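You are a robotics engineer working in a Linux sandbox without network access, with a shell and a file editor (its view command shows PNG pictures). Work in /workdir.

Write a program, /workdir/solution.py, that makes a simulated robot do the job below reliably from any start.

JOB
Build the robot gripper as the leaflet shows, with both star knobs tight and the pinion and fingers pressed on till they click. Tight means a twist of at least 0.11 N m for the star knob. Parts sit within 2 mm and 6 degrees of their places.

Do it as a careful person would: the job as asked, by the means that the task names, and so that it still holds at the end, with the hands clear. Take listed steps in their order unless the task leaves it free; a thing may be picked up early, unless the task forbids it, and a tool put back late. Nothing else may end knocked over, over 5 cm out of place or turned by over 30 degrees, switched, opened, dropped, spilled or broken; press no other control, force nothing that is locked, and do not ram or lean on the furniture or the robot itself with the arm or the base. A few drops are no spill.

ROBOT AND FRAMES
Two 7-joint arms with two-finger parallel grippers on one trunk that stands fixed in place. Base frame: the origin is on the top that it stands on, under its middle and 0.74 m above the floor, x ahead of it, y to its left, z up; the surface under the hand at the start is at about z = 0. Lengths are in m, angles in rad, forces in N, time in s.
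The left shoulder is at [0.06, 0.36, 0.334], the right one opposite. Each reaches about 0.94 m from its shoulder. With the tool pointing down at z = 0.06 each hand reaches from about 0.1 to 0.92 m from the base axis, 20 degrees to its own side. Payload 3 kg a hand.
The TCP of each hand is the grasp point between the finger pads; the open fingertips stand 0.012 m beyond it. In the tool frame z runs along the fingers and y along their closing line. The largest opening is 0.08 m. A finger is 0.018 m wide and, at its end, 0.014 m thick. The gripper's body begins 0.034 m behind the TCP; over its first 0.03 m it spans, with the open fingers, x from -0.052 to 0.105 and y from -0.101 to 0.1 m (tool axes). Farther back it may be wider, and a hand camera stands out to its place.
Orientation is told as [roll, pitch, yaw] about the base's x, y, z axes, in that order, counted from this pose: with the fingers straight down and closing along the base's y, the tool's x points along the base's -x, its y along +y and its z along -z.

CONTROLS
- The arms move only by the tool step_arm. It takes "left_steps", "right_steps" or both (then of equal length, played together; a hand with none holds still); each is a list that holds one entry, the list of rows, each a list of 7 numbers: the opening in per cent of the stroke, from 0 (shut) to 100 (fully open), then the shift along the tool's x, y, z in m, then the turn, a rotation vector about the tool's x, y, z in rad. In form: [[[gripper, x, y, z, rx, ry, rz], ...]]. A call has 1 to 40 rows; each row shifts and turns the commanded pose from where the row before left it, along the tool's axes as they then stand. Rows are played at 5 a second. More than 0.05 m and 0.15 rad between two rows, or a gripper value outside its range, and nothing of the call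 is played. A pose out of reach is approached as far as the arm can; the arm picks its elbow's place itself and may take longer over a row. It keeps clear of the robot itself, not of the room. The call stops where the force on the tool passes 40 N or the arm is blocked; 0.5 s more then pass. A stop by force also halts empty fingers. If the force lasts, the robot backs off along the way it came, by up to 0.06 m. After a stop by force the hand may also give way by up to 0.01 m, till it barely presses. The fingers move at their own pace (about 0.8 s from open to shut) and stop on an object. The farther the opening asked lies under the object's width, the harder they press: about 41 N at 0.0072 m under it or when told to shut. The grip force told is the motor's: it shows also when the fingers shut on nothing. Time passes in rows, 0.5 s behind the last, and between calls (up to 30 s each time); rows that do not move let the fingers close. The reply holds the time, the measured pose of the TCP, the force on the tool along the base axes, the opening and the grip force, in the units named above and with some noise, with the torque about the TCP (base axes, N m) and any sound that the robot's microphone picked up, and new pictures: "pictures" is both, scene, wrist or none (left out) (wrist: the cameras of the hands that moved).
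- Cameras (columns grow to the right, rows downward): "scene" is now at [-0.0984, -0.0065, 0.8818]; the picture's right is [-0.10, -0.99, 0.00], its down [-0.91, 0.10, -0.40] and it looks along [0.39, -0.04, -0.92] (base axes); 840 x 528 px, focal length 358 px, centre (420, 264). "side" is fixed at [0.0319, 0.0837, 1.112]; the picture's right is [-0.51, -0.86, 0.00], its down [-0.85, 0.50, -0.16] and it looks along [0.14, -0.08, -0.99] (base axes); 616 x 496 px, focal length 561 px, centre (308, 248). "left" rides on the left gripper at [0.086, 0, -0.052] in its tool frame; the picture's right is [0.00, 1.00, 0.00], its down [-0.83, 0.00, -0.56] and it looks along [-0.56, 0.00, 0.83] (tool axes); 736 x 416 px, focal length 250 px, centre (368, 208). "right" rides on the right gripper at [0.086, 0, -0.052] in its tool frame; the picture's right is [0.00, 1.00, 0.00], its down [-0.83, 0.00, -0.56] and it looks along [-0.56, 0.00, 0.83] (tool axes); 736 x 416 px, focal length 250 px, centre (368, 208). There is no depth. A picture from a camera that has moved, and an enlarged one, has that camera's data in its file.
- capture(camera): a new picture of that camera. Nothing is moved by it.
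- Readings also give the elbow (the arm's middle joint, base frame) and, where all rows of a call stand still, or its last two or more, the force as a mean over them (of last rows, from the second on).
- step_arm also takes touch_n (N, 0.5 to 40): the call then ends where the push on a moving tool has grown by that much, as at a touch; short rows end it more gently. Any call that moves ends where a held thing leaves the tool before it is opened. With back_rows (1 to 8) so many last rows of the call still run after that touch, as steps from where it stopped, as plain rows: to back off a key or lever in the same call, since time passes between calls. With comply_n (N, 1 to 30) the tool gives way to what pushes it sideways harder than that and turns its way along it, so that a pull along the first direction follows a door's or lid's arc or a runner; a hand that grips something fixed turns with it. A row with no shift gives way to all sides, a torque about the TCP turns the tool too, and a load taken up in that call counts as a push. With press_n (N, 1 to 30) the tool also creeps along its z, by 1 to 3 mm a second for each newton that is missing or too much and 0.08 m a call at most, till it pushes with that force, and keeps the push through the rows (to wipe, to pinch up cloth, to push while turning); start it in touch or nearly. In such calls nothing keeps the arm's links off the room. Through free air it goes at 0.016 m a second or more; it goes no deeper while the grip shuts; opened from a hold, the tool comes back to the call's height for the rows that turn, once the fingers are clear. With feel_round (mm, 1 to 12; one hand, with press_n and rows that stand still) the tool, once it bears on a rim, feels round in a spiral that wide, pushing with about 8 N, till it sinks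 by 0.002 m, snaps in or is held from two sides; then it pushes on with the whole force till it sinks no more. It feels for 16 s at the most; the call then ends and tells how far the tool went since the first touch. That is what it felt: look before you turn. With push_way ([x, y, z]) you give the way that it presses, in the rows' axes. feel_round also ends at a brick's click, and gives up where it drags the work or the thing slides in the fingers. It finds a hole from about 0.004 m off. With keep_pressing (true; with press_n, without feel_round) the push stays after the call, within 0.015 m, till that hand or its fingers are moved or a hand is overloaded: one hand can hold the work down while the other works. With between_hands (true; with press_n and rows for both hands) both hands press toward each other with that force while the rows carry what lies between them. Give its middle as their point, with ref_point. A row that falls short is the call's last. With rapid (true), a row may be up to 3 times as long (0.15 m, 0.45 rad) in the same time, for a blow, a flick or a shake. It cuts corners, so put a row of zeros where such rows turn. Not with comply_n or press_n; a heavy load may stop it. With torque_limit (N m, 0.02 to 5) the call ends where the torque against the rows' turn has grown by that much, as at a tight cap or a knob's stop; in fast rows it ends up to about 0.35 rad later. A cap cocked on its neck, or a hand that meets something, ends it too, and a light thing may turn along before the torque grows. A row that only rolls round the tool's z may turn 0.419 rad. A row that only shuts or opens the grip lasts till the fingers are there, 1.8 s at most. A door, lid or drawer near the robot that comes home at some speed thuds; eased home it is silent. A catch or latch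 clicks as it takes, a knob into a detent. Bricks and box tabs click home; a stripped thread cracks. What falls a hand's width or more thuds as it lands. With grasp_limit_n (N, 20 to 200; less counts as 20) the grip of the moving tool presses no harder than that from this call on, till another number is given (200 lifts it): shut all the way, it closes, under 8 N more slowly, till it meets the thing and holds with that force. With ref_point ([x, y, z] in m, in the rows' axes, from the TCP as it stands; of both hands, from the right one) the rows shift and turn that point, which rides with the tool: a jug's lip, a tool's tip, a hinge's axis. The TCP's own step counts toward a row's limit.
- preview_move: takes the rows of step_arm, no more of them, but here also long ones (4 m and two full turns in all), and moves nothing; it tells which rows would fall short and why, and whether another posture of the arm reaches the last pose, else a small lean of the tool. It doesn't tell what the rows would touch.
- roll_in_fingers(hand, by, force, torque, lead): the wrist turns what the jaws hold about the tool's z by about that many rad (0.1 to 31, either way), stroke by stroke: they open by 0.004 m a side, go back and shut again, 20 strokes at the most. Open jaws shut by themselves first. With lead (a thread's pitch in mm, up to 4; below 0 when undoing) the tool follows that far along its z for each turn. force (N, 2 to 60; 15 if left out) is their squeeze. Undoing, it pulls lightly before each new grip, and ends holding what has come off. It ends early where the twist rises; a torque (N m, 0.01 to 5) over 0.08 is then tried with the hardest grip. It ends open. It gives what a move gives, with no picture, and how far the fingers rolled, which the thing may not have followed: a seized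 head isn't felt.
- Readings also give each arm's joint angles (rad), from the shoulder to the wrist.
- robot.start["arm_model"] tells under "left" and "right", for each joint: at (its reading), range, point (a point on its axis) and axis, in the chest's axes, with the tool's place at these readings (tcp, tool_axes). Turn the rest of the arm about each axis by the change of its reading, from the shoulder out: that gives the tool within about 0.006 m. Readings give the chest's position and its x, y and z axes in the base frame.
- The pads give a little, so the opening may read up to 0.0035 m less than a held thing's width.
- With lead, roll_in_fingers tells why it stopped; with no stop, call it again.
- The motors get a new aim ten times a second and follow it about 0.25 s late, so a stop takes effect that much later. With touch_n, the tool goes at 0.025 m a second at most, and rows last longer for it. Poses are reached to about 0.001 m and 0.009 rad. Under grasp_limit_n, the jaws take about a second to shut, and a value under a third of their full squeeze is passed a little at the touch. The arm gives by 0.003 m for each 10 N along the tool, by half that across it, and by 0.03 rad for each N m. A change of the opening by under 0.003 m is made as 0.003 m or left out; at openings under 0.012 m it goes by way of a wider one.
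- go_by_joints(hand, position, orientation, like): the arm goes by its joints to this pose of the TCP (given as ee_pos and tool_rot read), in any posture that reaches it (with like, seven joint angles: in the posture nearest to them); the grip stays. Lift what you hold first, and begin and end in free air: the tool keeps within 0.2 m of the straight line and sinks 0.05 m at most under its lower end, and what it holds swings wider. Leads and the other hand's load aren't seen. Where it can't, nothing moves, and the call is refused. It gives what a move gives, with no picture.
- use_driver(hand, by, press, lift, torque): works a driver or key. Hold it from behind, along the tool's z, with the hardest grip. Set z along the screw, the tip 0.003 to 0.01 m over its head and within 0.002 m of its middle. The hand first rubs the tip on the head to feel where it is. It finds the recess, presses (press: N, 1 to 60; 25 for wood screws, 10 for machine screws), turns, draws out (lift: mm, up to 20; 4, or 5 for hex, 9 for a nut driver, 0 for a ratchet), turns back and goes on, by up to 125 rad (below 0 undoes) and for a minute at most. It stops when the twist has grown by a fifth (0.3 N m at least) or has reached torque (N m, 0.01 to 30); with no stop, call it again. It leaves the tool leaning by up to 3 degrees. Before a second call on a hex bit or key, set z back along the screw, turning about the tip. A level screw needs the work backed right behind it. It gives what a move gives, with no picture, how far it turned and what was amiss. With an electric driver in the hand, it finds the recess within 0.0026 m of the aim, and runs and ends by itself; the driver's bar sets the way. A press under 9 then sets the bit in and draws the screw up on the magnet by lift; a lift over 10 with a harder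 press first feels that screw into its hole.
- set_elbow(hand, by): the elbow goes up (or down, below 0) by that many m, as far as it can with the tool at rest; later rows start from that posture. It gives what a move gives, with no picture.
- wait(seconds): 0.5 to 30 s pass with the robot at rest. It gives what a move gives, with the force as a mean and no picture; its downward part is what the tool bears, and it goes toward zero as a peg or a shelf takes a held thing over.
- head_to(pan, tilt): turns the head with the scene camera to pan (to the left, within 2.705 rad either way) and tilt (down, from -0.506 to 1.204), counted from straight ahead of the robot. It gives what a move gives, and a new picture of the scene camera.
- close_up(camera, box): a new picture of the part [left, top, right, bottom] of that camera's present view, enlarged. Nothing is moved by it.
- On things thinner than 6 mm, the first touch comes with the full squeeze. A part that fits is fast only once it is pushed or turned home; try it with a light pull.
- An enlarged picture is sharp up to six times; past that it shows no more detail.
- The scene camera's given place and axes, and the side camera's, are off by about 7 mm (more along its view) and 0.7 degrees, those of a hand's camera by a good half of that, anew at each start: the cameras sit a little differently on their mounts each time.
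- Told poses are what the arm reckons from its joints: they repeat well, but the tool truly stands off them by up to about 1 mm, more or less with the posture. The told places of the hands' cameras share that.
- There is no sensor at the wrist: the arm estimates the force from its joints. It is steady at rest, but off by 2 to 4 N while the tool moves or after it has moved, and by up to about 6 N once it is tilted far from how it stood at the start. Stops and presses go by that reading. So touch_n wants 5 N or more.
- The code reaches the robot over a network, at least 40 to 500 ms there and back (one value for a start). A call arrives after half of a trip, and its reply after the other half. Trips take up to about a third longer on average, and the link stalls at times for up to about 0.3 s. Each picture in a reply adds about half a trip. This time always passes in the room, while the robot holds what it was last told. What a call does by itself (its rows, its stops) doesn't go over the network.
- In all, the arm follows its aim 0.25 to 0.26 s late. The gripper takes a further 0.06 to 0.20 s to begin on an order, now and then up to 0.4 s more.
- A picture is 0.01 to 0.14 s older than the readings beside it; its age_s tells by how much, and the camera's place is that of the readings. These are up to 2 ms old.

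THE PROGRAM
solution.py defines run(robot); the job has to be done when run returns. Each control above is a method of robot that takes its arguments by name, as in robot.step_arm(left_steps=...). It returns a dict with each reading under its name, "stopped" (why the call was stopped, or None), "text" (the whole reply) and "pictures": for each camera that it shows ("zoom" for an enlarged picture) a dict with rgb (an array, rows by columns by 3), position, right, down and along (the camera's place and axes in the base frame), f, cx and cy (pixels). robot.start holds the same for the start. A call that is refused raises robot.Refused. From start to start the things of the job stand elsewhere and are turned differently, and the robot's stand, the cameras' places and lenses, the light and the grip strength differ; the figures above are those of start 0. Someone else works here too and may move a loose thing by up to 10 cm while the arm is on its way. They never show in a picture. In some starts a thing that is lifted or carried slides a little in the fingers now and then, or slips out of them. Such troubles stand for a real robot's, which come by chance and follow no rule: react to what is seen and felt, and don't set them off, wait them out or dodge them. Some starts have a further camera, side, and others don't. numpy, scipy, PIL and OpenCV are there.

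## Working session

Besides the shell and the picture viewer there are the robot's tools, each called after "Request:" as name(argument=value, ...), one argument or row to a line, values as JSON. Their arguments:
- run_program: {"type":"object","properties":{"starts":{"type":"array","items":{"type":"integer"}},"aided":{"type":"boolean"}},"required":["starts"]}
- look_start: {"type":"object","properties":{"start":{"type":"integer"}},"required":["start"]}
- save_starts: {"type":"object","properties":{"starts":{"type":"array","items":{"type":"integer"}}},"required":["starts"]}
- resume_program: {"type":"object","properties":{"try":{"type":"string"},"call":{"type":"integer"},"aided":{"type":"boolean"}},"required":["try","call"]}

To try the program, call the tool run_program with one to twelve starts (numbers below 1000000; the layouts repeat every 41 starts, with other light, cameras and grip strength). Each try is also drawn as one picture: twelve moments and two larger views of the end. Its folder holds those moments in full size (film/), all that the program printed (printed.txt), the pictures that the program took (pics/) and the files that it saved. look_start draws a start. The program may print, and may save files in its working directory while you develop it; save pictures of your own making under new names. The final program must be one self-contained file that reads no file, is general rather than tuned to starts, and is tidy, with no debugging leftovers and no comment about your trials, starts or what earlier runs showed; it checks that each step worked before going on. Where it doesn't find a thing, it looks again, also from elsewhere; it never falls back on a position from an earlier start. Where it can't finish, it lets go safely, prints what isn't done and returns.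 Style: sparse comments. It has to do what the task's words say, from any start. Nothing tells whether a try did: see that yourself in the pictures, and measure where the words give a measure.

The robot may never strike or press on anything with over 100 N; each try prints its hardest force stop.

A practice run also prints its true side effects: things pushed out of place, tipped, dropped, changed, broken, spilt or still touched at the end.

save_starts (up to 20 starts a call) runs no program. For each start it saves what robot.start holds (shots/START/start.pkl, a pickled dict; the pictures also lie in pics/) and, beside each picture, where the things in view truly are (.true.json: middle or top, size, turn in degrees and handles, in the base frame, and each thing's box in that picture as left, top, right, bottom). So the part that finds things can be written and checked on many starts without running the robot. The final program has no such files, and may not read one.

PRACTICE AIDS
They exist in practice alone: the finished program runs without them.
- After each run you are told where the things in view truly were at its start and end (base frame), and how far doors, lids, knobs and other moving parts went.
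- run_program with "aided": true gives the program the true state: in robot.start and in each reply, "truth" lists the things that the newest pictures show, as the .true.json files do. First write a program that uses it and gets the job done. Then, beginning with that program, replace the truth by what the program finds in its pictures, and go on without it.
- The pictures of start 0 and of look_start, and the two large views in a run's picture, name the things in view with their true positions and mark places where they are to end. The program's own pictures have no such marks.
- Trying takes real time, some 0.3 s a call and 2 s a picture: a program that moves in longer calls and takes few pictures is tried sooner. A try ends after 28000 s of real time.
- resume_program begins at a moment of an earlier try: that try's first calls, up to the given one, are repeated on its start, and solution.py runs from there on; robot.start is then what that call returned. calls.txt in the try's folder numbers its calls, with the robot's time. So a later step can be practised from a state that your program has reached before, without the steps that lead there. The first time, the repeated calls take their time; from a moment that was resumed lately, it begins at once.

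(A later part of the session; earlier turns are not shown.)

```bash
cd /workdir && cat src/75_plan.py src/80_build.py src/90_run.py
```

```text
# ---------------------------------------------------------------- the leaflet's steps and the ways to do them

def from_above(x, y, z, width, yaws=(0, PI)):
    return [Grip(at(x, y, z, yaw) @ pose(R=DOWN), width * MM) for yaw in yaws]


# Each part's seat in the body's frame, and the step whose part carries it.
Step = namedtuple("Step", "kind seat parent", defaults=(0,))
STEPS = [Step("body", at()), Step("servo", at(-10, 0, 4)), Step("pinion", at(0, 0, 38)),
         Step("rack", at(0, -19, 30)), Step("rack", at(0, 19, 30, PI)),
         Step("spacer", at(64, 0, 30)), Step("spacer", at(-64, 0, 30)), Step("cover", at(0, 0, 48)),
         Step("knob", at(64, 0, 53)), Step("knob", at(-64, 0, 53)),
         Step("finger", at(30, 0, 54, PI), 3), Step("finger", at(-30, 0, 54), 4),
         Step("tip", at(30, 0, 86, PI), 10), Step("tip", at(-30, 0, 86), 11)]

# Heights over the seat in mm: where the part meets the work, how far the hand lowers it, and below which it is in.
Fit = namedtuple("Fit", "grips meets lowest inside touch")
FITS = {"servo": Fit(from_above(0, 0, 38, 20), 27, 8.5, 11, 12),
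        "pinion": Fit(from_above(0, 0, 13, 26.2, (PI / 16, 17 * PI / 16)), 8, -1, 4.5, 8),
        "rack": Fit(from_above(30, 0, 30.5, 7), 16, -0.5, 2.5, 12),
        "spacer": Fit(from_above(0, 0, 20, 12), 30, 0.5, 3, 12),
        "cover": Fit(from_above(0, 0, 10, 56), 18, 0, 2.5, 12),
        "knob": Fit(from_above(0, 0, 15, 18.4), 7, 2, 6.5, 5),
        "finger": Fit(from_above(0, 0, 28.6, 14), 12, -1, 8, 10),
        "tip": Fit(from_above(0, 0, 22, 20.6) + from_above(0, 0, 22, 14.7, (PI / 2, -PI / 2)), 24, -1, 19, 12)}

# Where the shut fingertips press a part home.
THUMBS = {"servo": from_above(-8, 0, 45.4, 0), "pinion": from_above(0, 0, 20.3, 0, np.arange(4) * PI / 2),
          "finger": from_above(0, 20, 28.3, 0, (PI / 2, -PI / 2)), "tip": from_above(0, 0, 40.3, 0, np.arange(4) * PI / 2)}

# Grips on the cover's far end, leaning away from the hand that turns the knob.
HOLDS = [at(-68, 0, 53) @ pose(R=turn((0, -math.radians(tilt), 0)) @ rz(side) @ DOWN)
         for side, tilts in ((PI, (55, 62, 70)), (0, (35, 45))) for tilt in tilts]
Team = namedtuple("Team", "cost turner q hold q_hold")
CIRCLE = np.array([at(yaw=k * PI / 8) for k in range(16)])


class Planner(Handler):
    def used_by(self, n):
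        """The things that are off the table by step n."""
        return [t for t in self.things if t.kind in {s.kind for s in STEPS[:n]} - {STEPS[n].kind}]

    def seat_lane(self, n, T, arm, grip):
        """The cost and first posture of the way down to a seat of a body at T, or None."""
        kind, seat, _ = STEPS[n]
        space, goal = self.space(arm, grip.width + 8 * MM, self.used_by(n)), T @ seat @ grip.T
        if kind == "knob" and space.tool_room(goal @ CIRCLE).min() < 8 * MM:
            return None
        return space.lane(goal, UP * (FITS[kind].meets + 50) * MM)

    def ways_in(self, n, T, grips):
        """(cost, arm, grip, posture) for those grips with which a hand gets to a seat."""
        lanes = [(arm, grip, self.seat_lane(n, T, arm, grip)) for arm in self.arms for grip in grips]
        return [(lane[0], arm, grip, lane[1]) for arm, grip, lane in lanes if lane]

    def teams(self, n, T):
        """The ways for one hand to turn a knob while the other holds the work."""
        seat, found = STEPS[n].seat, []
        for cost, arm, grip, q in self.ways_in(n, T, FITS["knob"].grips):
            goal, hand = T @ seat @ grip.T, hand_balls(0.03)
            beside = [b for p in [q] + nearest(arm.hand, goal, q) for b in arm_balls(arm.hand, p, hand)]
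            space = self.space(self.other(arm), 0.07, self.used_by(n), beside + list(carried(goal @ CIRCLE, hand)))
            for hold in (at(yaw=PI * (seat[0, 3] < 0)) @ H for H in HOLDS):
                lane = space.lane(T @ hold, -0.06 * (T @ hold)[:3, 2])
                if lane:
                    found.append(Team(cost + lane[0], arm, q, hold, lane[1]))
        return found

    def site_cost(self, T):
        """How awkward the worst of the remaining steps is with the body at T; None if one can't be done."""
        worst = 0.0
        for n in sorted(range(1, len(STEPS)), key=lambda n: STEPS[n].kind != "knob"):
            if STEPS[n].kind == "knob":
                costs = [team.cost / 2 for team in self.teams(n, T)]
            else:
                costs = [way[0] for way in self.ways_in(n, T, FITS[STEPS[n].kind].grips)]
            if not costs:
                return None
            worst = max(worst, min(costs))
        return worst

    def move_body(self):
        if len(self.body.members) > 10 or not self.shift(self.body, self.site_cost):
            raise Trouble("there is no way to bring the body to a better place")

    def prospect(self, thing, choices, T):
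        """The cost of going on with a thing once it lies at T, or None."""
        if T[2, 2] < 0.98:
            choices = [(2, arm, grip) for grip in regrips(thing.kind, T) if grip.rest[2, 2] > T[2, 2] + 0.3
                       for arm in self.arms]
        return min((pick.cost for pick in self.picks(thing, T, choices, 2)), default=None)

    def make_room(self, thing):
        """Looks closer at a thing that no hand gets to, or else moves a neighbour away."""
        for arm in self.hover(thing.middle, 0.12, 1) if thing.source else ():
            self.calibrate(arm) if not arm.calibrated else self.identify(arm, thing)
            return self.glance(arm)
        gaps = {t: clearance(t.boxes(), thing.middle) for t in self.things if t not in (thing, self.body)}
        for other in sorted((t for t in gaps if gaps[t] < 0.13), key=gaps.get):
            if self.shift(other, lambda T: 0.0 if dist(T[:3, 3], thing.middle) > 0.15 else None):
                return
        if clearance(self.body.boxes(), thing.middle) > 0.13:
            raise Trouble(f"no hand gets to the {thing.kind}")
        self.move_body()

    def fetch(self, n):
        """Takes a part for step n in a grip that suits its seat, and gives the arm that has it."""
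        kind = STEPS[n].kind
        for _ in range(10):
            choices = [way[:3] for way in self.ways_in(n, self.body.T, FITS[kind].grips)]
            things = [t for t in self.loose(kind) if t.merit > 0.45] or self.loose(kind)
            picks = [pick for t in things if t.upright for pick in self.picks(t, t.T, choices)]
            if not choices:
                self.move_body()
            elif not things:
                self.search(kind)
            elif picks:
                pick = min(picks, key=lambda p: p.cost)
                if self.take(pick):
                    return pick.arm
            elif not any(self.shift(t, partial(self.prospect, t, choices)) for t in things):
                self.make_room(max(things, key=lambda t: t.source is not None))
        raise Trouble(f"no way was found to take a {kind}")


# ---------------------------------------------------------------- building

PECKS = [(0, 0), (1.2, 0), (-1.2, 0), (0, 1.2), (0, -1.2), (2.4, 0), (-2.4, 0)]
CLICKING = ("pinion", "finger")
PITCH = 0.8
TWIST = 0.15


class Builder(Planner):
    def __init__(self, robot):
        super().__init__(robot)
        self.clicks, self.slides = 0, 0

    def find_body(self, near=None):
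        if not self.loose("body"):
            self.search("body", near)
        found = max(self.loose("body"), key=lambda t: t.merit)
        self.body = self.body or found
        self.body.T, self.body.source = found.T, found.source
        self.things = [t for t in self.things if t is not found] + [self.body]

    def prepare(self):
        """Finds the kit, and sees to it that the body stands where both hands can work on it."""
        if not self.body:
            self.survey()
            self.find_body()
        self.calibrate(min(self.arms, key=lambda arm: dist(FOOT[arm.hand], self.body.middle)))
        for _ in range(3):
            cost = self.site_cost(self.body.T)
            say("site", self.body.middle, round(heading(self.body.T), 2), cost)  #DEV
            if cost is not None:
                break
            self.move_body()
        for arm in self.arms:
            self.calibrate(arm)

    def see_body(self, arm):
        """Measures the body anew, and gives the picture; it has to be about where the hand was sent for."""
        before = self.body.T
        view = self.identify(arm, self.body)
        moved = offset(before, self.body.T)
        if dist(moved[:3]) > 0.02 or dist(moved[3:]) > 0.3:
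            raise Trouble("the body has moved")
        return view

    def measure(self, view, n, ranges):
        """Where a picture shows the part of step n, in the body's frame, and how well."""
        body, screens = self.body, view.screens
        kind, seat = body.members[n]
        view.screens = screens + [(SHAPES[k], body.T @ S) for m, (k, S) in enumerate(body.members) if m != n]
        T, quality = locate(view, SHAPES[kind], body.T @ seat, ranges, 2 * np.array(ranges))
        snap("member_" + kind, view, [(SHAPES[kind], T)])  #DEV
        note("  member", kind, round(quality, 2), mm(offset(body.T @ STEPS[n].seat, T)))  #DEV
        view.screens = screens
        return inv(body.T) @ T, quality

    def line_up(self, arm, n):
        """Brings a held part just over its seat, and gives the seat."""
        body, (kind, seat, parent) = self.body, STEPS[n]
        lane = self.seat_lane(n, body.T, arm, arm.grip)
        if not lane:
            raise Trouble(f"the {arm.hand} hand can't get to the {kind}'s seat")
        self.engage(arm, lane[1])
        steep = self.see_body(arm)
        if parent:
            S, quality = self.measure(steep, parent, (0.003, 0.002, 0, 0, 0, 0))
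            S = S if quality > 0.25 else body.members[parent][1]
            seat = pose((S - STEPS[parent].seat)[:3, 3] * [1, 1, 0]) @ seat
        if arm.settle(lifted(body.T @ seat, (FITS[kind].meets + 5) * MM) @ inv(arm.hold), 0.005, touch_n=12)["stopped"]:
            raise Trouble(f"the {kind} met something over its seat")
        if self.has_slid(arm) and self.slides < 2:
            self.slides += 1
            raise Trouble(f"the {kind} slid in the jaws")
        if kind != "cover":
            low = arm.look(body.points(), 0.0)
            body.T, _ = triangulate(steep, low, body.shape, body.T, body.spin)
            snap("near_" + kind, low, [(body.shape, body.T)])  #DEV
        return seat

    def sink(self, arm, seat):
        """Lowers the held part into its seat; where it catches, tries again a little to the side."""
        kind = arm.load.kind
        fit, goal = FITS[kind], self.body.T @ seat @ inv(arm.hold)
        for x, y in PECKS:
            aim = goal @ at(x, y)
            arm.settle(lifted(aim, (fit.meets + 2) * MM))
            arm.glide(lifted(aim, fit.lowest * MM), np.clip(fit.meets / 16, 0.7, 1.5) * MM, touch_n=fit.touch)
            note("  in", kind, x, y, mm(offset(self.body.T @ seat, arm.T @ arm.hold)), arm.read("contact_force"))  #DEV
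            if arm.T[2, 3] - goal[2, 3] < fit.inside * MM:
                return
        raise Trouble(f"the {kind} doesn't go in")

    def press(self, arm, kind):
        """Presses harder and harder till the part clicks, or once if it isn't one that does."""
        for force in (14, 22, 30) if kind in CLICKING else (16,):
            arm.play([arm.aim] * 9, press_n=force)
            note("  press", kind, force, mm(arm.T[2, 3]), arm.read("contact_force"), arm.width)  #DEV
            if self.link.clicks > self.clicks:
                break

    def roll(self, arm, angle):
        """Turns a knob by that much at the most, and tells whether it came tight."""
        arm.load = None
        reply = self.link.call("roll_in_fingers", hand=arm.hand, by=angle, force=15, torque=TWIST, lead=PITCH)
        arm.aim, arm.opening = arm.T, arm.width
        return "rose to the torque" in reply["text"]

    def mount(self, n):
        kind, self.clicks = STEPS[n].kind, self.link.clicks
        arm = self.fetch(n)
        seat = self.line_up(arm, n)
        self.sink(arm, seat)
        self.body.set_member(n, kind, lifted(seat, 4.5 * MM * (kind == "knob")))
        arm.load, self.slides = None, 0
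        if kind == "knob":
            self.roll(arm, 2 * PI)
        elif kind in CLICKING + ("tip",):
            self.press(arm, kind)
        self.let_go(arm, 10 * MM if kind == "knob" else 8 * MM)
        arm.rise(RISE)

    def inspect(self, n, limit):
        """Tells whether the part of step n lies less than limit over its seat, looking from elsewhere if need be."""
        body, (kind, seat, _) = self.body, STEPS[n]
        P, seen = put(body.T @ seat, SHAPES[kind].middle), False
        spin = {"spacer": 0, "knob": PI / 6, "pinion": 0.1}.get(kind, 0.03)
        near = [arm for arm in self.arms if dist(arm.T[:3, 3], P + UP * RISE) < 0.06]
        for arm in itertools.chain(near, self.hover(P, 0.1, 2)):
            S, quality = self.measure(self.identify(arm, body), n, (0.002, 0.002, 0.005, 0, 0, spin))
            seen |= quality > 0.25
            if quality > 0.25 and S[2, 3] - seat[2, 3] < limit and dist(S[:2, 3], seat[:2, 3]) < 3 * MM:
                if kind == "knob":
                    body.set_member(n, kind, pose((*seat[:2, 3], S[2, 3]), S[:3, :3]))
                return True
        if not seen and n == len(body.members) - 1:
            body.drop_member()
            raise Lost(f"the {kind} isn't in its seat", kind, P * [1, 1, 0])
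        return False

    def thumb(self, n):
        """Presses a part home with the shut fingertips."""
        kind = STEPS[n].kind
        ways = self.ways_in(n, self.body.T, THUMBS[kind])
        if not ways:
            raise Trouble(f"no hand gets on top of the {kind}")
        _, arm, grip, q = min(ways, key=lambda way: way[0] + self.effort(way[1], way[3]))
        self.engage(arm, q)
        self.see_body(arm)
        arm.shut(0.0)
        goal = self.body.T @ self.body.members[n][1] @ grip.T
        if not arm.glide(lifted(goal, FITS[kind].inside * MM + 0.004), 0.005, touch_n=12)["stopped"]:
            arm.glide(lifted(goal, -4 * MM), 0.001, touch_n=8)
            self.press(arm, kind)
            if kind in CLICKING and self.link.clicks == self.clicks:
                arm.glide(lifted(arm.T, -0.016), 0.0015, touch_n=39)
        arm.rise(RISE)
        arm.jaws(0.04)

    def fit(self, n):
        """Does step n, or what is left of it, and checks it."""
        kind = STEPS[n].kind
        if len(self.body.members) == n:
            self.mount(n)
        limit = {"knob": 8, "pinion": 4}.get(kind, 2.2) * MM

        def home():
            return self.inspect(n, limit) and (kind not in CLICKING or self.link.clicks > self.clicks)

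        if not home():
            if kind in THUMBS:
                self.thumb(n)
            if kind not in THUMBS or not home():
                raise Trouble(f"the {kind} doesn't go home")

    def clasp(self, holder, hold):
        """Takes the cover by its end."""
        view = holder.look(self.body.points(), 0.006, self.other(holder).screens())
        T, quality = slide(view, self.body.shape, self.body.T, 0.005, 0.03)
        snap("hold", view, [(self.body.shape, T)])  #DEV
        note("  hold", holder.hand, round(quality, 2), mm(offset(self.body.T, T)))  #DEV
        if holder.glide((T if quality > 0.2 else self.body.T) @ hold, 0.005, touch_n=12)["stopped"] or not holder.shut(0.056):
            raise Trouble(f"the {holder.hand} hand didn't get hold of the cover")

    def screw_down(self, arm, n):
        body = self.body
        steep = self.see_body(arm)
        for attempt in range(5):
            upright = rz(heading(arm.T @ pose(R=DOWN))) @ DOWN
            if arm.settle(pose(put(body.T @ STEPS[n].seat, UP * 18 * MM), upright), 0.005, touch_n=15)["stopped"]:
                raise Trouble("the jaws don't get round the knob")
            if not attempt:
                body.T, _ = triangulate(steep, arm.look(body.points(), 0.0), body.shape, body.T, body.spin)
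                arm.settle(pose(put(body.T @ STEPS[n].seat, UP * 18 * MM), upright))
            tight = self.roll(arm, 20)
            note("  rolled", mm(offset(body.T @ STEPS[n].seat, arm.T)[:3]), arm.read("contact_force"), arm.width, [(t["centre"][2], t["yaw"]) for t in _S["truth"] if "knob" in t["name"]])  #DEV
            if tight:
                return
        raise Trouble("the knob doesn't come tight")

    def tighten(self, n):
        """One hand holds the work while the other screws the knob of step n down."""
        for _ in range(2):
            if not self.teams(n, self.body.T):
                self.move_body()
        team = min(self.teams(n, self.body.T), key=lambda t: t.cost + self.effort(t.turner, t.q), default=None)
        if not team:
            raise Trouble("the two hands can't get to the body together")
        arm, holder = team.turner, self.other(team.turner)
        arm.jaws(0.029)
        holder.jaws(0.07)
        self.engage(arm, team.q)
        self.see_body(arm)
        self.travel(holder, team.q_hold)
        start = holder.aim
        try:
            self.clasp(holder, team.hold)
            self.screw_down(arm, n)
        finally:
            holder.aim = holder.T
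            holder.jaws(0.07)
            holder.glide(start)
        arm.jaws(0.029)
        arm.rise(RISE)
        self.park(holder)
        if not self.inspect(n, 2.2 * MM):
            raise Trouble("the knob isn't down on the cover")


# ---------------------------------------------------------------- the whole job

MISHAPS = (Trouble, ValueError, ArithmeticError, IndexError, cv2.error)


class Job(Builder):
    def back_off(self):
        """Opens the jaws that carry nothing, and lifts the hands out of the work."""
        for arm in self.arms:
            arm.aim = arm.T
            if not arm.load and arm.opening == 0:
                arm.jaws(arm.width + 0.008)
            load = filling(arm.load.boxes(arm.hold) if arm.load else [])
            if arm.T[2, 3] < 0.2 and self.space(arm, arm.width, load=load).tool_room(arm.T) < 0.02:
                arm.rise(RISE)

    def recover(self, trouble):
        place = getattr(trouble, "place", None)
        self.back_off()
        if self.body and self.body not in self.things + [arm.load for arm in self.arms]:
            self.find_body(place)
        elif place is not None:
            self.search(trouble.kind, place)
        elif self.body:
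            self.glance(min(self.arms, key=lambda arm: arm.T[2, 3]), clutter=True)
        for arm in self.arms:
            if arm.load:
                self.put_aside(arm)

    def persist(self, step, attempts=8):
        """Tries a step till it works, and gives the last trouble if it never does."""
        trouble = None
        for _ in range(attempts):
            try:
                if trouble:
                    self.recover(trouble)
                step()
                return None
            except MISHAPS as mishap:
                trouble = mishap
                say("TROUBLE", repr(mishap), "" if isinstance(mishap, Trouble) else __import__("traceback").format_exc())  #DEV
        return trouble

    def withdraw(self):
        """Leaves both hands empty and away from the work."""
        self.back_off()
        for arm in self.arms:
            if arm.load:
                self.put_aside(arm)
        for arm in sorted(self.arms, key=lambda arm: -arm.T[2, 3]):
            self.park(arm)

    def set_down_here(self):
        for arm in self.arms:
            if arm.load:
                arm.glide(lifted(arm.T, -arm.T[2, 3]), 0.004, touch_n=8)
                self.let_go(arm, 0.012)
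                arm.rise(RISE)

    def tasks(self):
        found = [("finding the kit", self.prepare)]
        for n, step in enumerate(STEPS[1:], 1):
            found.append((f"fitting a {step.kind}", partial(self.fit, n)))
            if step.kind == STEPS[n - 1].kind == "knob":
                found += [("tightening a knob", partial(self.tighten, m)) for m in (n, n - 1)]
        return found


def run(robot):
    job = Job(robot)
    tasks = job.tasks()
    tasks = resumed(job, tasks)  #DEV
    for k, (name, step) in enumerate(tasks):
        checkpoint(job, name, len(tasks) - k)  #DEV
        trouble = job.persist(step)
        if trouble:
            print(f"Stopped, since {trouble}. Not done: {', '.join(name for name, _ in tasks[k:])}.")
            break
    else:
        print("The gripper is built.")
    if job.persist(job.withdraw, 2):
        job.persist(job.set_down_here, 1)
        print("The arms could not be parked.")
```

```bash
cd /workdir && cat dev/mock.py dev/diag.py dev/hooks.py dev/allmock.sh build.py dev/lib.py dev/tr.py
```

```text
"""Kinematic mock: vision returns the belief, the arms follow by IK. usage: mock.py [-v] layouts..."""
import sys, time, os
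os.environ["OMP_NUM_THREADS"] = os.environ["OPENBLAS_NUM_THREADS"] = "1"
sys.path.insert(0, '/workdir/dev')
import lib
from tr import true_parts, things, start, NAMES
g = vars(lib)
globals().update({k: v for k, v in g.items() if not k.startswith('__')})
V = '-v' in sys.argv
EV = []
def ev(*a):
    line = " ".join(map(str, a))
    if line not in EV[-3:]: EV.append(line)
    if V: print(*a)
g['note'] = (lambda *a: print("   ", *a) if not str(a[0]).startswith(("   rows", "   swing")) else None) if V else (lambda *a: None)
g['say'] = ev
g['_S'] = {"truth": []}
g['resumed'] = lambda job, tasks: tasks
g['checkpoint'] = lambda job, name, left: ev("##", name) if V else None
g['print'] = ev


class Fake:
    class Refused(Exception): pass
    def __init__(self, s):
        st = start(s); self.pictures = st["pictures"]
        self.q = {h: SIGN[h] * np.array(st[h + "_joint angles"]) + ZERO[h] for h in HANDS}
        self.w = {h: 0.08 for h in HANDS}; self.expect = 0; self.t = 0; self.n = 0; self.short = 0
        self.aim = {h: chain(h, self.q[h])[7] for h in HANDS}
        self.start = dict(self.reply(), pictures=self.pictures)
    def reply(self, text="", stopped=None):
        self.n += 1
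        if self.n > 1500: raise SystemError("too many calls")
        r = dict(text=text, stopped=stopped, time=self.t)
        for h in HANDS:
            T = chain(h, self.q[h])[7]
            r.update({h + "_ee_pos": T[:3, 3], h + "_tool_rot": Rotation.from_matrix(T[:3, :3] @ DOWN).as_euler("xyz"), h + "_grip_width": self.w[h],
                      h + "_joint angles": (self.q[h] - ZERO[h]) * SIGN[h], h + "_contact_force": np.zeros(3)})
        return r
    def ik(self, h, T):
        q = self.q[h]
        f = postures(h, T, q7=np.clip(q[6] + np.linspace(-0.3, 0.3, 61), -2.85, 2.85), margin=0.0)
        if not len(f): return None
        b = f[np.linalg.norm(f - q, axis=1).argmin()]
        return b if dist(b, q) < 0.7 or apart(h, b, q) < 0.06 else None
    def step_arm(self, left_steps=None, right_steps=None, **o):
        h = "left" if left_steps else "right"; rows = (left_steps or right_steps)[0]
        assert 1 <= len(rows) <= 40
        for r in rows:
            assert 0 <= r[0] <= 100 and dist(r[1:4]) <= 0.05 and dist(r[4:]) <= 0.15, r
            self.aim[h] = nudge(self.aim[h], np.array(r[1:]))
            q = self.ik(h, self.aim[h]) if dist(r[1:]) > 1e-9 else self.q[h]
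            if q is None: self.short += 1; V and ev("  SHORT", h, np.round(self.aim[h][:3, 3], 3), np.round(self.q[h], 2))
            else: self.q[h] = q
            self.w[h] = r[0] * 0.0008 if r[0] > 0 else self.w[h] if self.w[h] <= self.expect + 1e-6 or self.held.get(h) else self.expect
            self.held[h] = r[0] == 0
            self.t += max(0.2, dist(r[1:4]) / 0.025 * ("touch_n" in o))
        self.t += 0.8
        return self.reply("heard: snap" if "press_n" in o else "")
    held = {}
    def go_by_joints(self, hand, position, orientation, like):
        q = SIGN[hand] * np.array(like) + ZERO[hand]
        self.t += 1.5 + np.abs(q - self.q[hand]).max() * 1.0
        self.q[hand] = q; self.aim[hand] = chain(hand, q)[7]
        return self.reply()
    def roll_in_fingers(self, hand, by, **o):
        self.t += 20 if by < 10 else 130; self.w[hand] = 0.029; self.held[hand] = False
        return self.reply("rose to the torque" if by > 10 else "")


class Blind:
    def __init__(self): self.screens = []
def look(self, *a, **k): self.link.robot.t += 0.5; self.link.robot.n += 1; return Blind()
Arm.look = look
_shut = Arm.shut
def shut(self, width): self.link.robot.expect = width; return _shut(self, width)
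Arm.shut = shut
g['triangulate'] = lambda steep, low, shape, T, spin: (T, 1.0)
g['slide'] = lambda view, shape, T, *a, **k: (T, 1.0)
g['hand_eye'] = lambda views, shape, T: (np.zeros(6), T)
Job.glance = lambda *a, **k: None
Job.has_slid = lambda *a: False
Job.measure = lambda self, view, n, ranges: (STEPS[n].seat, 1.0)
def identify(self, arm, thing):
    thing.source, thing.merit = None, 1.0
    return arm.look()
Job.identify = identify
def search(self, kind, near=None): raise SystemError("search " + kind)
Job.search = search
def survey(self):
    self.things, self.bulky, self.clutter = [], [], [Clutter(at(600), (0.44, 2.4, 0.29))]
    for arm in self.arms: arm.glide(pose((-0.04, 0, max(0.36 - arm.T[2, 3], 0))) @ arm.T)
    for arm in self.arms: self.park(arm)
    self.clutter = []
    populate(self, LAYOUT)
def populate(self, s):
    for kind, T in true_parts(s):
        self.things.append(Thing(kind, grounded(SHAPES[kind], T, RESTS[kind][0][2, 3]), 0.6, object()))
    for t in things(s):
        c, yaw = np.array(t["centre"]), math.radians(t["yaw"])
        if t["name"] == "leaflet":
            a = wrap(yaw + PI / 2, PI); self.bulky.append(Bulky("leaflet", (*(c[:2] - 0.0965 * np.array([math.cos(a), math.sin(a)])), a)))
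        elif "carton of" in t["name"]: self.bulky.append(Bulky("carton", (*c[:2], wrap(yaw, PI / 2))))
        elif t["name"] not in NAMES and t["foot_top_z"][1] > 0:
            self.clutter.append(Clutter(pose((*c[:2], 0), rz(yaw)), (*t["size"][:2], t["foot_top_z"][1])))
    ev("missing", [k for k, n in (("body",1),("servo",1),("pinion",1),("rack",2),("spacer",2),("cover",1),("knob",2),("finger",2),("tip",2)) if len(self.loose(k)) < n]) if len(self.things) < 14 else None
Job.survey = survey
_shift = Job.shift
def shift(self, thing, prospect):
    before = thing.T; t0 = time.process_time()
    r = _shift(self, thing, prospect)
    ev("shift", thing.kind, r, "up" if thing.T[2, 2] > before[2, 2] + 0.3 else "", np.round(thing.T[:2, 3], 2), f"{time.process_time() - t0:.0f}s")
    return r
Job.shift = shift

if __name__ == "__main__":
    for LAYOUT in [int(a) for a in sys.argv[1:] if a.isdigit()]:
        EV.clear(); Fake.held = {}; robot = Fake(LAYOUT); t0 = time.process_time()
        try: lib.run(robot)
        except SystemError as e: ev("ABORT", e)
        print(f"L{LAYOUT} calls {robot.n} t {robot.t:.0f} short {robot.short} cpu {time.process_time() - t0:.0f} |", " | ".join(e[:150] for e in EV[:30]) if not V else "", flush=True)
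from mock import *
import mock
def why(job, arm, thing, G, width):
    sp = job.space(arm, width + 0.012, [thing])
    path = [pose(UP * RISE * k) @ G for k in np.linspace(1, 0, 6)]
    room = sp.tool_room(path).min()
    if room <= MM:
        B = carried(np.array(path), sp.tool)
        best = min([(float((clearance(t.boxes(), B[..., :3]) - B[..., 3]).min()), t.kind) for t in job.everything([thing])]
                   + [(float((clearance(MAST, B[..., :3]) - B[..., 3]).min()), "mast"), (float(ball_gap(B, sp.base).min() - 0.01), "ownbase"), (float(ball_gap(B, sp.balls).min()), "otherarm"), (float((B[..., 2] - B[..., 3]).min() + 0.002), "floor")])
        return f"{best[1]}{best[0]*1000:.0f}"
    f = [postures(arm.hand, T, margin=0.05) for T in (path[0], path[-1])]
    if not all(len(x) for x in f): return "reach"
    if not sp.stance([path[0], path[-1]]): return f"armroom{sp.arm_room(f[1]).max()*1000:.0f}"
    return "OK"
def make(s):
    Fake.held = {}; job = Job(Fake(s)); populate(job, s)
    for a in job.arms: job.link.robot.q[a.hand] = PARKED[a.hand].copy()
    job.link.now = job.link.robot.reply(); job.find_body()
    return job
if __name__ == "__main__":
    for s in map(int, sys.argv[1:]):
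        job = make(s)
        for t in job.things:
            if t.kind == "body" or not t.upright: continue
            res = {a.hand[0]: [why(job, a, t, lifted(G, max(MM - pad_height(G, g.width), 0)), g.width) for g in FITS[t.kind].grips[:4 if t.kind=="tip" else 1 if t.kind in SPINS else 2] for k in range(0, SPINS.get(t.kind, 1), 2 if SPINS.get(t.kind,1) > 8 else 1) for G in [t.T @ at(yaw=2 * PI * k / SPINS.get(t.kind, 1)) @ g.T]] for a in job.arms}
            if not all("OK" in r for r in res.values()): print(s, t.kind, np.round(t.middle[:2], 2), {k: ("OK" if "OK" in v else sorted(set(v))[:4]) for k, v in res.items()})


import os, pickle, time as _time, json as _json
np.set_printoptions(precision=3, suppress=True, linewidth=200)
_LOG = open("log.txt", "w") if not os.path.exists("/workdir/dev/OFFLINE_" + str(os.getpid())) else None
_S = {"calls": 0, "t": 0.0, "pic": 0, "cap": 1000, "truth": []}


def note(*a):
    line = " ".join(str(x) for x in a)
    if _LOG:
        _LOG.write(f"[{_S['calls']} t{_S['t']:.0f}] {line}\n"); _LOG.flush()


def say(*a):
    note(*a); print(f"[{_S['calls']}]", *a)


def trace(control, arguments, reply):
    _S["calls"] += 1
    if _S["calls"] > _S["cap"]: raise SystemError("too many calls")
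    _S["t"] = reply.get("time", _S["t"])
    if reply.get("truth"): _S["truth"] = reply["truth"]
    if control not in ("close_up", "capture"):
        extra = [l for l in reply["text"].splitlines() if not l.startswith(("left_", "right_", "time", "chest", "head pan", "left joints", "right joints"))]
        extra = " | ".join(extra)
        if extra.strip(): note("      >", control, {k: v for k, v in arguments.items() if not k.endswith("steps") and k not in ("like", "position", "orientation")}, extra[:500])


def snap(name, view, items):
    im = view.rgb[..., ::-1].copy()
    for k, (shape, T) in enumerate(items):
        idx, uv, n, w = view.edges(shape, T, margin=0)
        for p in uv[::2]:
            cv2.circle(im, (int(round(p[0] * 16)), int(round(p[1] * 16))), 12, [(0, 255, 0), (255, 0, 255), (255, 255, 0), (0, 255, 255)][k % 4], -1, cv2.LINE_AA, 4)
    if view.tool is not None: im = im[::-1, ::-1]
    cv2.imwrite(f"s{_S['calls']:04d}_{name}.jpg", im, [cv2.IMWRITE_JPEG_QUALITY, 90])
    pickle.dump(dict(told=view.told, T=view.T, f=view.f, c=view.c, tool=view.tool, poses=[T for _, T in items]), open(f"s{_S['calls']:04d}_{name}.pkl", "wb"))
VERBOSE = False


def mm(x): return np.round(np.asarray(x) * 1000, 1)


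def resumed(job, tasks): return tasks
def checkpoint(job, name, left): note("##", name)
def tell(r):
    return " | ".join(l for l in r["text"].splitlines() if not l.startswith(("left_", "right_", "time", "chest", "head pan", "left joints", "right joints")))[:600]
cd /workdir
L=${@:-$(seq 0 40)}
echo $L | tr ' ' '\n' | timeout 570 xargs -P2 -n1 python dev/mock.py > /tmp/m0.txt 2>&1
sort -V /tmp/m0.txt | sed 's/Not done.*//; s/shift finger True up/F/g; s/The gripper is built./OK/; s/site \[[^|]*None | //; s/shift //g; s/ True / /g; s/ *0.031//g; s/TROUBLE Trouble/!/g; s/\(\.[0-9][0-9]\)[0-9]\{5,\}/\1/g; s/  */ /g; s/Stopped, since.*/STOP/' | cut -c1-380
"""build.py [final] [extra files]: concatenates src into solution.py"""
import glob, sys
final = 'final' in sys.argv
text = ''.join(open(f).read() for f in sorted(glob.glob('/workdir/src/[0-9]*.py')))
if final:
    text = ''.join(l for l in text.splitlines(True) if '#DEV' not in l)
else:
    text += open('/workdir/dev/hooks.py').read()
    for f in sys.argv[1:]:
        text += '\n\n' + open(f).read()
compile(text, 'solution.py', 'exec')
open('/workdir/solution.py', 'w').write(text)
print(len(text.splitlines()), 'lines')
import glob, sys
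sys.path.insert(0,'/workdir/dev')
for _f in sorted(glob.glob('/workdir/src/[0-9]*.py')):
    exec(compile(open(_f).read(),_f,'exec'))
from util import load
def draw(view, items, scale=1.0, flip=True, others=None):
    im=cv2.resize(view.rgb[...,::-1].copy(),None,fx=scale,fy=scale,interpolation=cv2.INTER_CUBIC)
    for k,(shape,T) in enumerate(items):
        oth=[o for o in items if o[1] is not T] if others is None else others
        idx,uv,n,w=view.edges(shape,T,margin=0)
        for p in (uv+0.5)*scale-0.5:
            cv2.circle(im,(int(round(p[0]*16)),int(round(p[1]*16))),14,[(0,255,0),(255,0,255),(255,255,0),(0,255,255)][k%4],-1,cv2.LINE_AA,4)
    return im[::-1,::-1].copy() if flip else im
def sheet(ims,cols,out):
    h=max(i.shape[0] for i in ims); w=max(i.shape[1] for i in ims)
    M=np.zeros(((len(ims)+cols-1)//cols*h,cols*w,3),np.uint8)
    for k,i in enumerate(ims): M[k//cols*h:k//cols*h+i.shape[0],k%cols*w:k%cols*w+i.shape[1]]=i
    cv2.imwrite(out,M)
np.set_printoptions(precision=3,suppress=True,linewidth=160)
def note(*a): print(*a)
def snap(*a,**k): pass
import pickle, json
def snapview(path):
    """View from a snap's pkl + the raw picture (found by camera pose)."""
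    d=pickle.load(open(path,'rb')); import os
    for f in glob.glob(os.path.dirname(path)+'/pics/*.json'):
        if f.endswith('true.json'): continue
        c=json.load(open(f))
        if abs(c['f']-d['f'])<0.06 and dist(c['position'],d['told'][:3,3])<1.5e-4 and abs(c['cx']-0.5-d['c'][0])<0.6 and abs(c['cy']-0.5-d['c'][1])<0.6:
            v=View(load(f[:-5]),offset(d['told'],d['T']),d['tool']); return v,d['poses']
VERBOSE=False
def mm(x): return np.round(np.asarray(x) * 1000, 1)
def say(*a): print(*a)
def trace(*a): pass
from lib import *
sys.path.insert(0,'/workdir')
from truth import things, start
NAMES = {"gripper body": "body", "servo": "servo", "slotted cover": "cover", "toothed rack": "rack", "spacer": "spacer",
         "finger tip": "tip", "pinion": "pinion", "star knob": "knob", "gripper finger": "finger"}
def true_parts(s):
    out=[]
    for t in things(s%41):
        c, yaw = np.array(t["centre"]), math.radians(t["yaw"])
        if t["name"] in NAMES:
            kind = NAMES[t["name"]]; R = rz(yaw)
            if kind == "finger" and t["tilt"] > 45: R = rz(yaw) @ turn((0, math.radians(t["tilt"]), 0))
            T = pose(c - R @ SHAPES[kind].middle, R)
            if t["tilt"] < 5: T[2, 3] = 0.012 * (kind == "cover")
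            out.append((kind,T))
    return out
```

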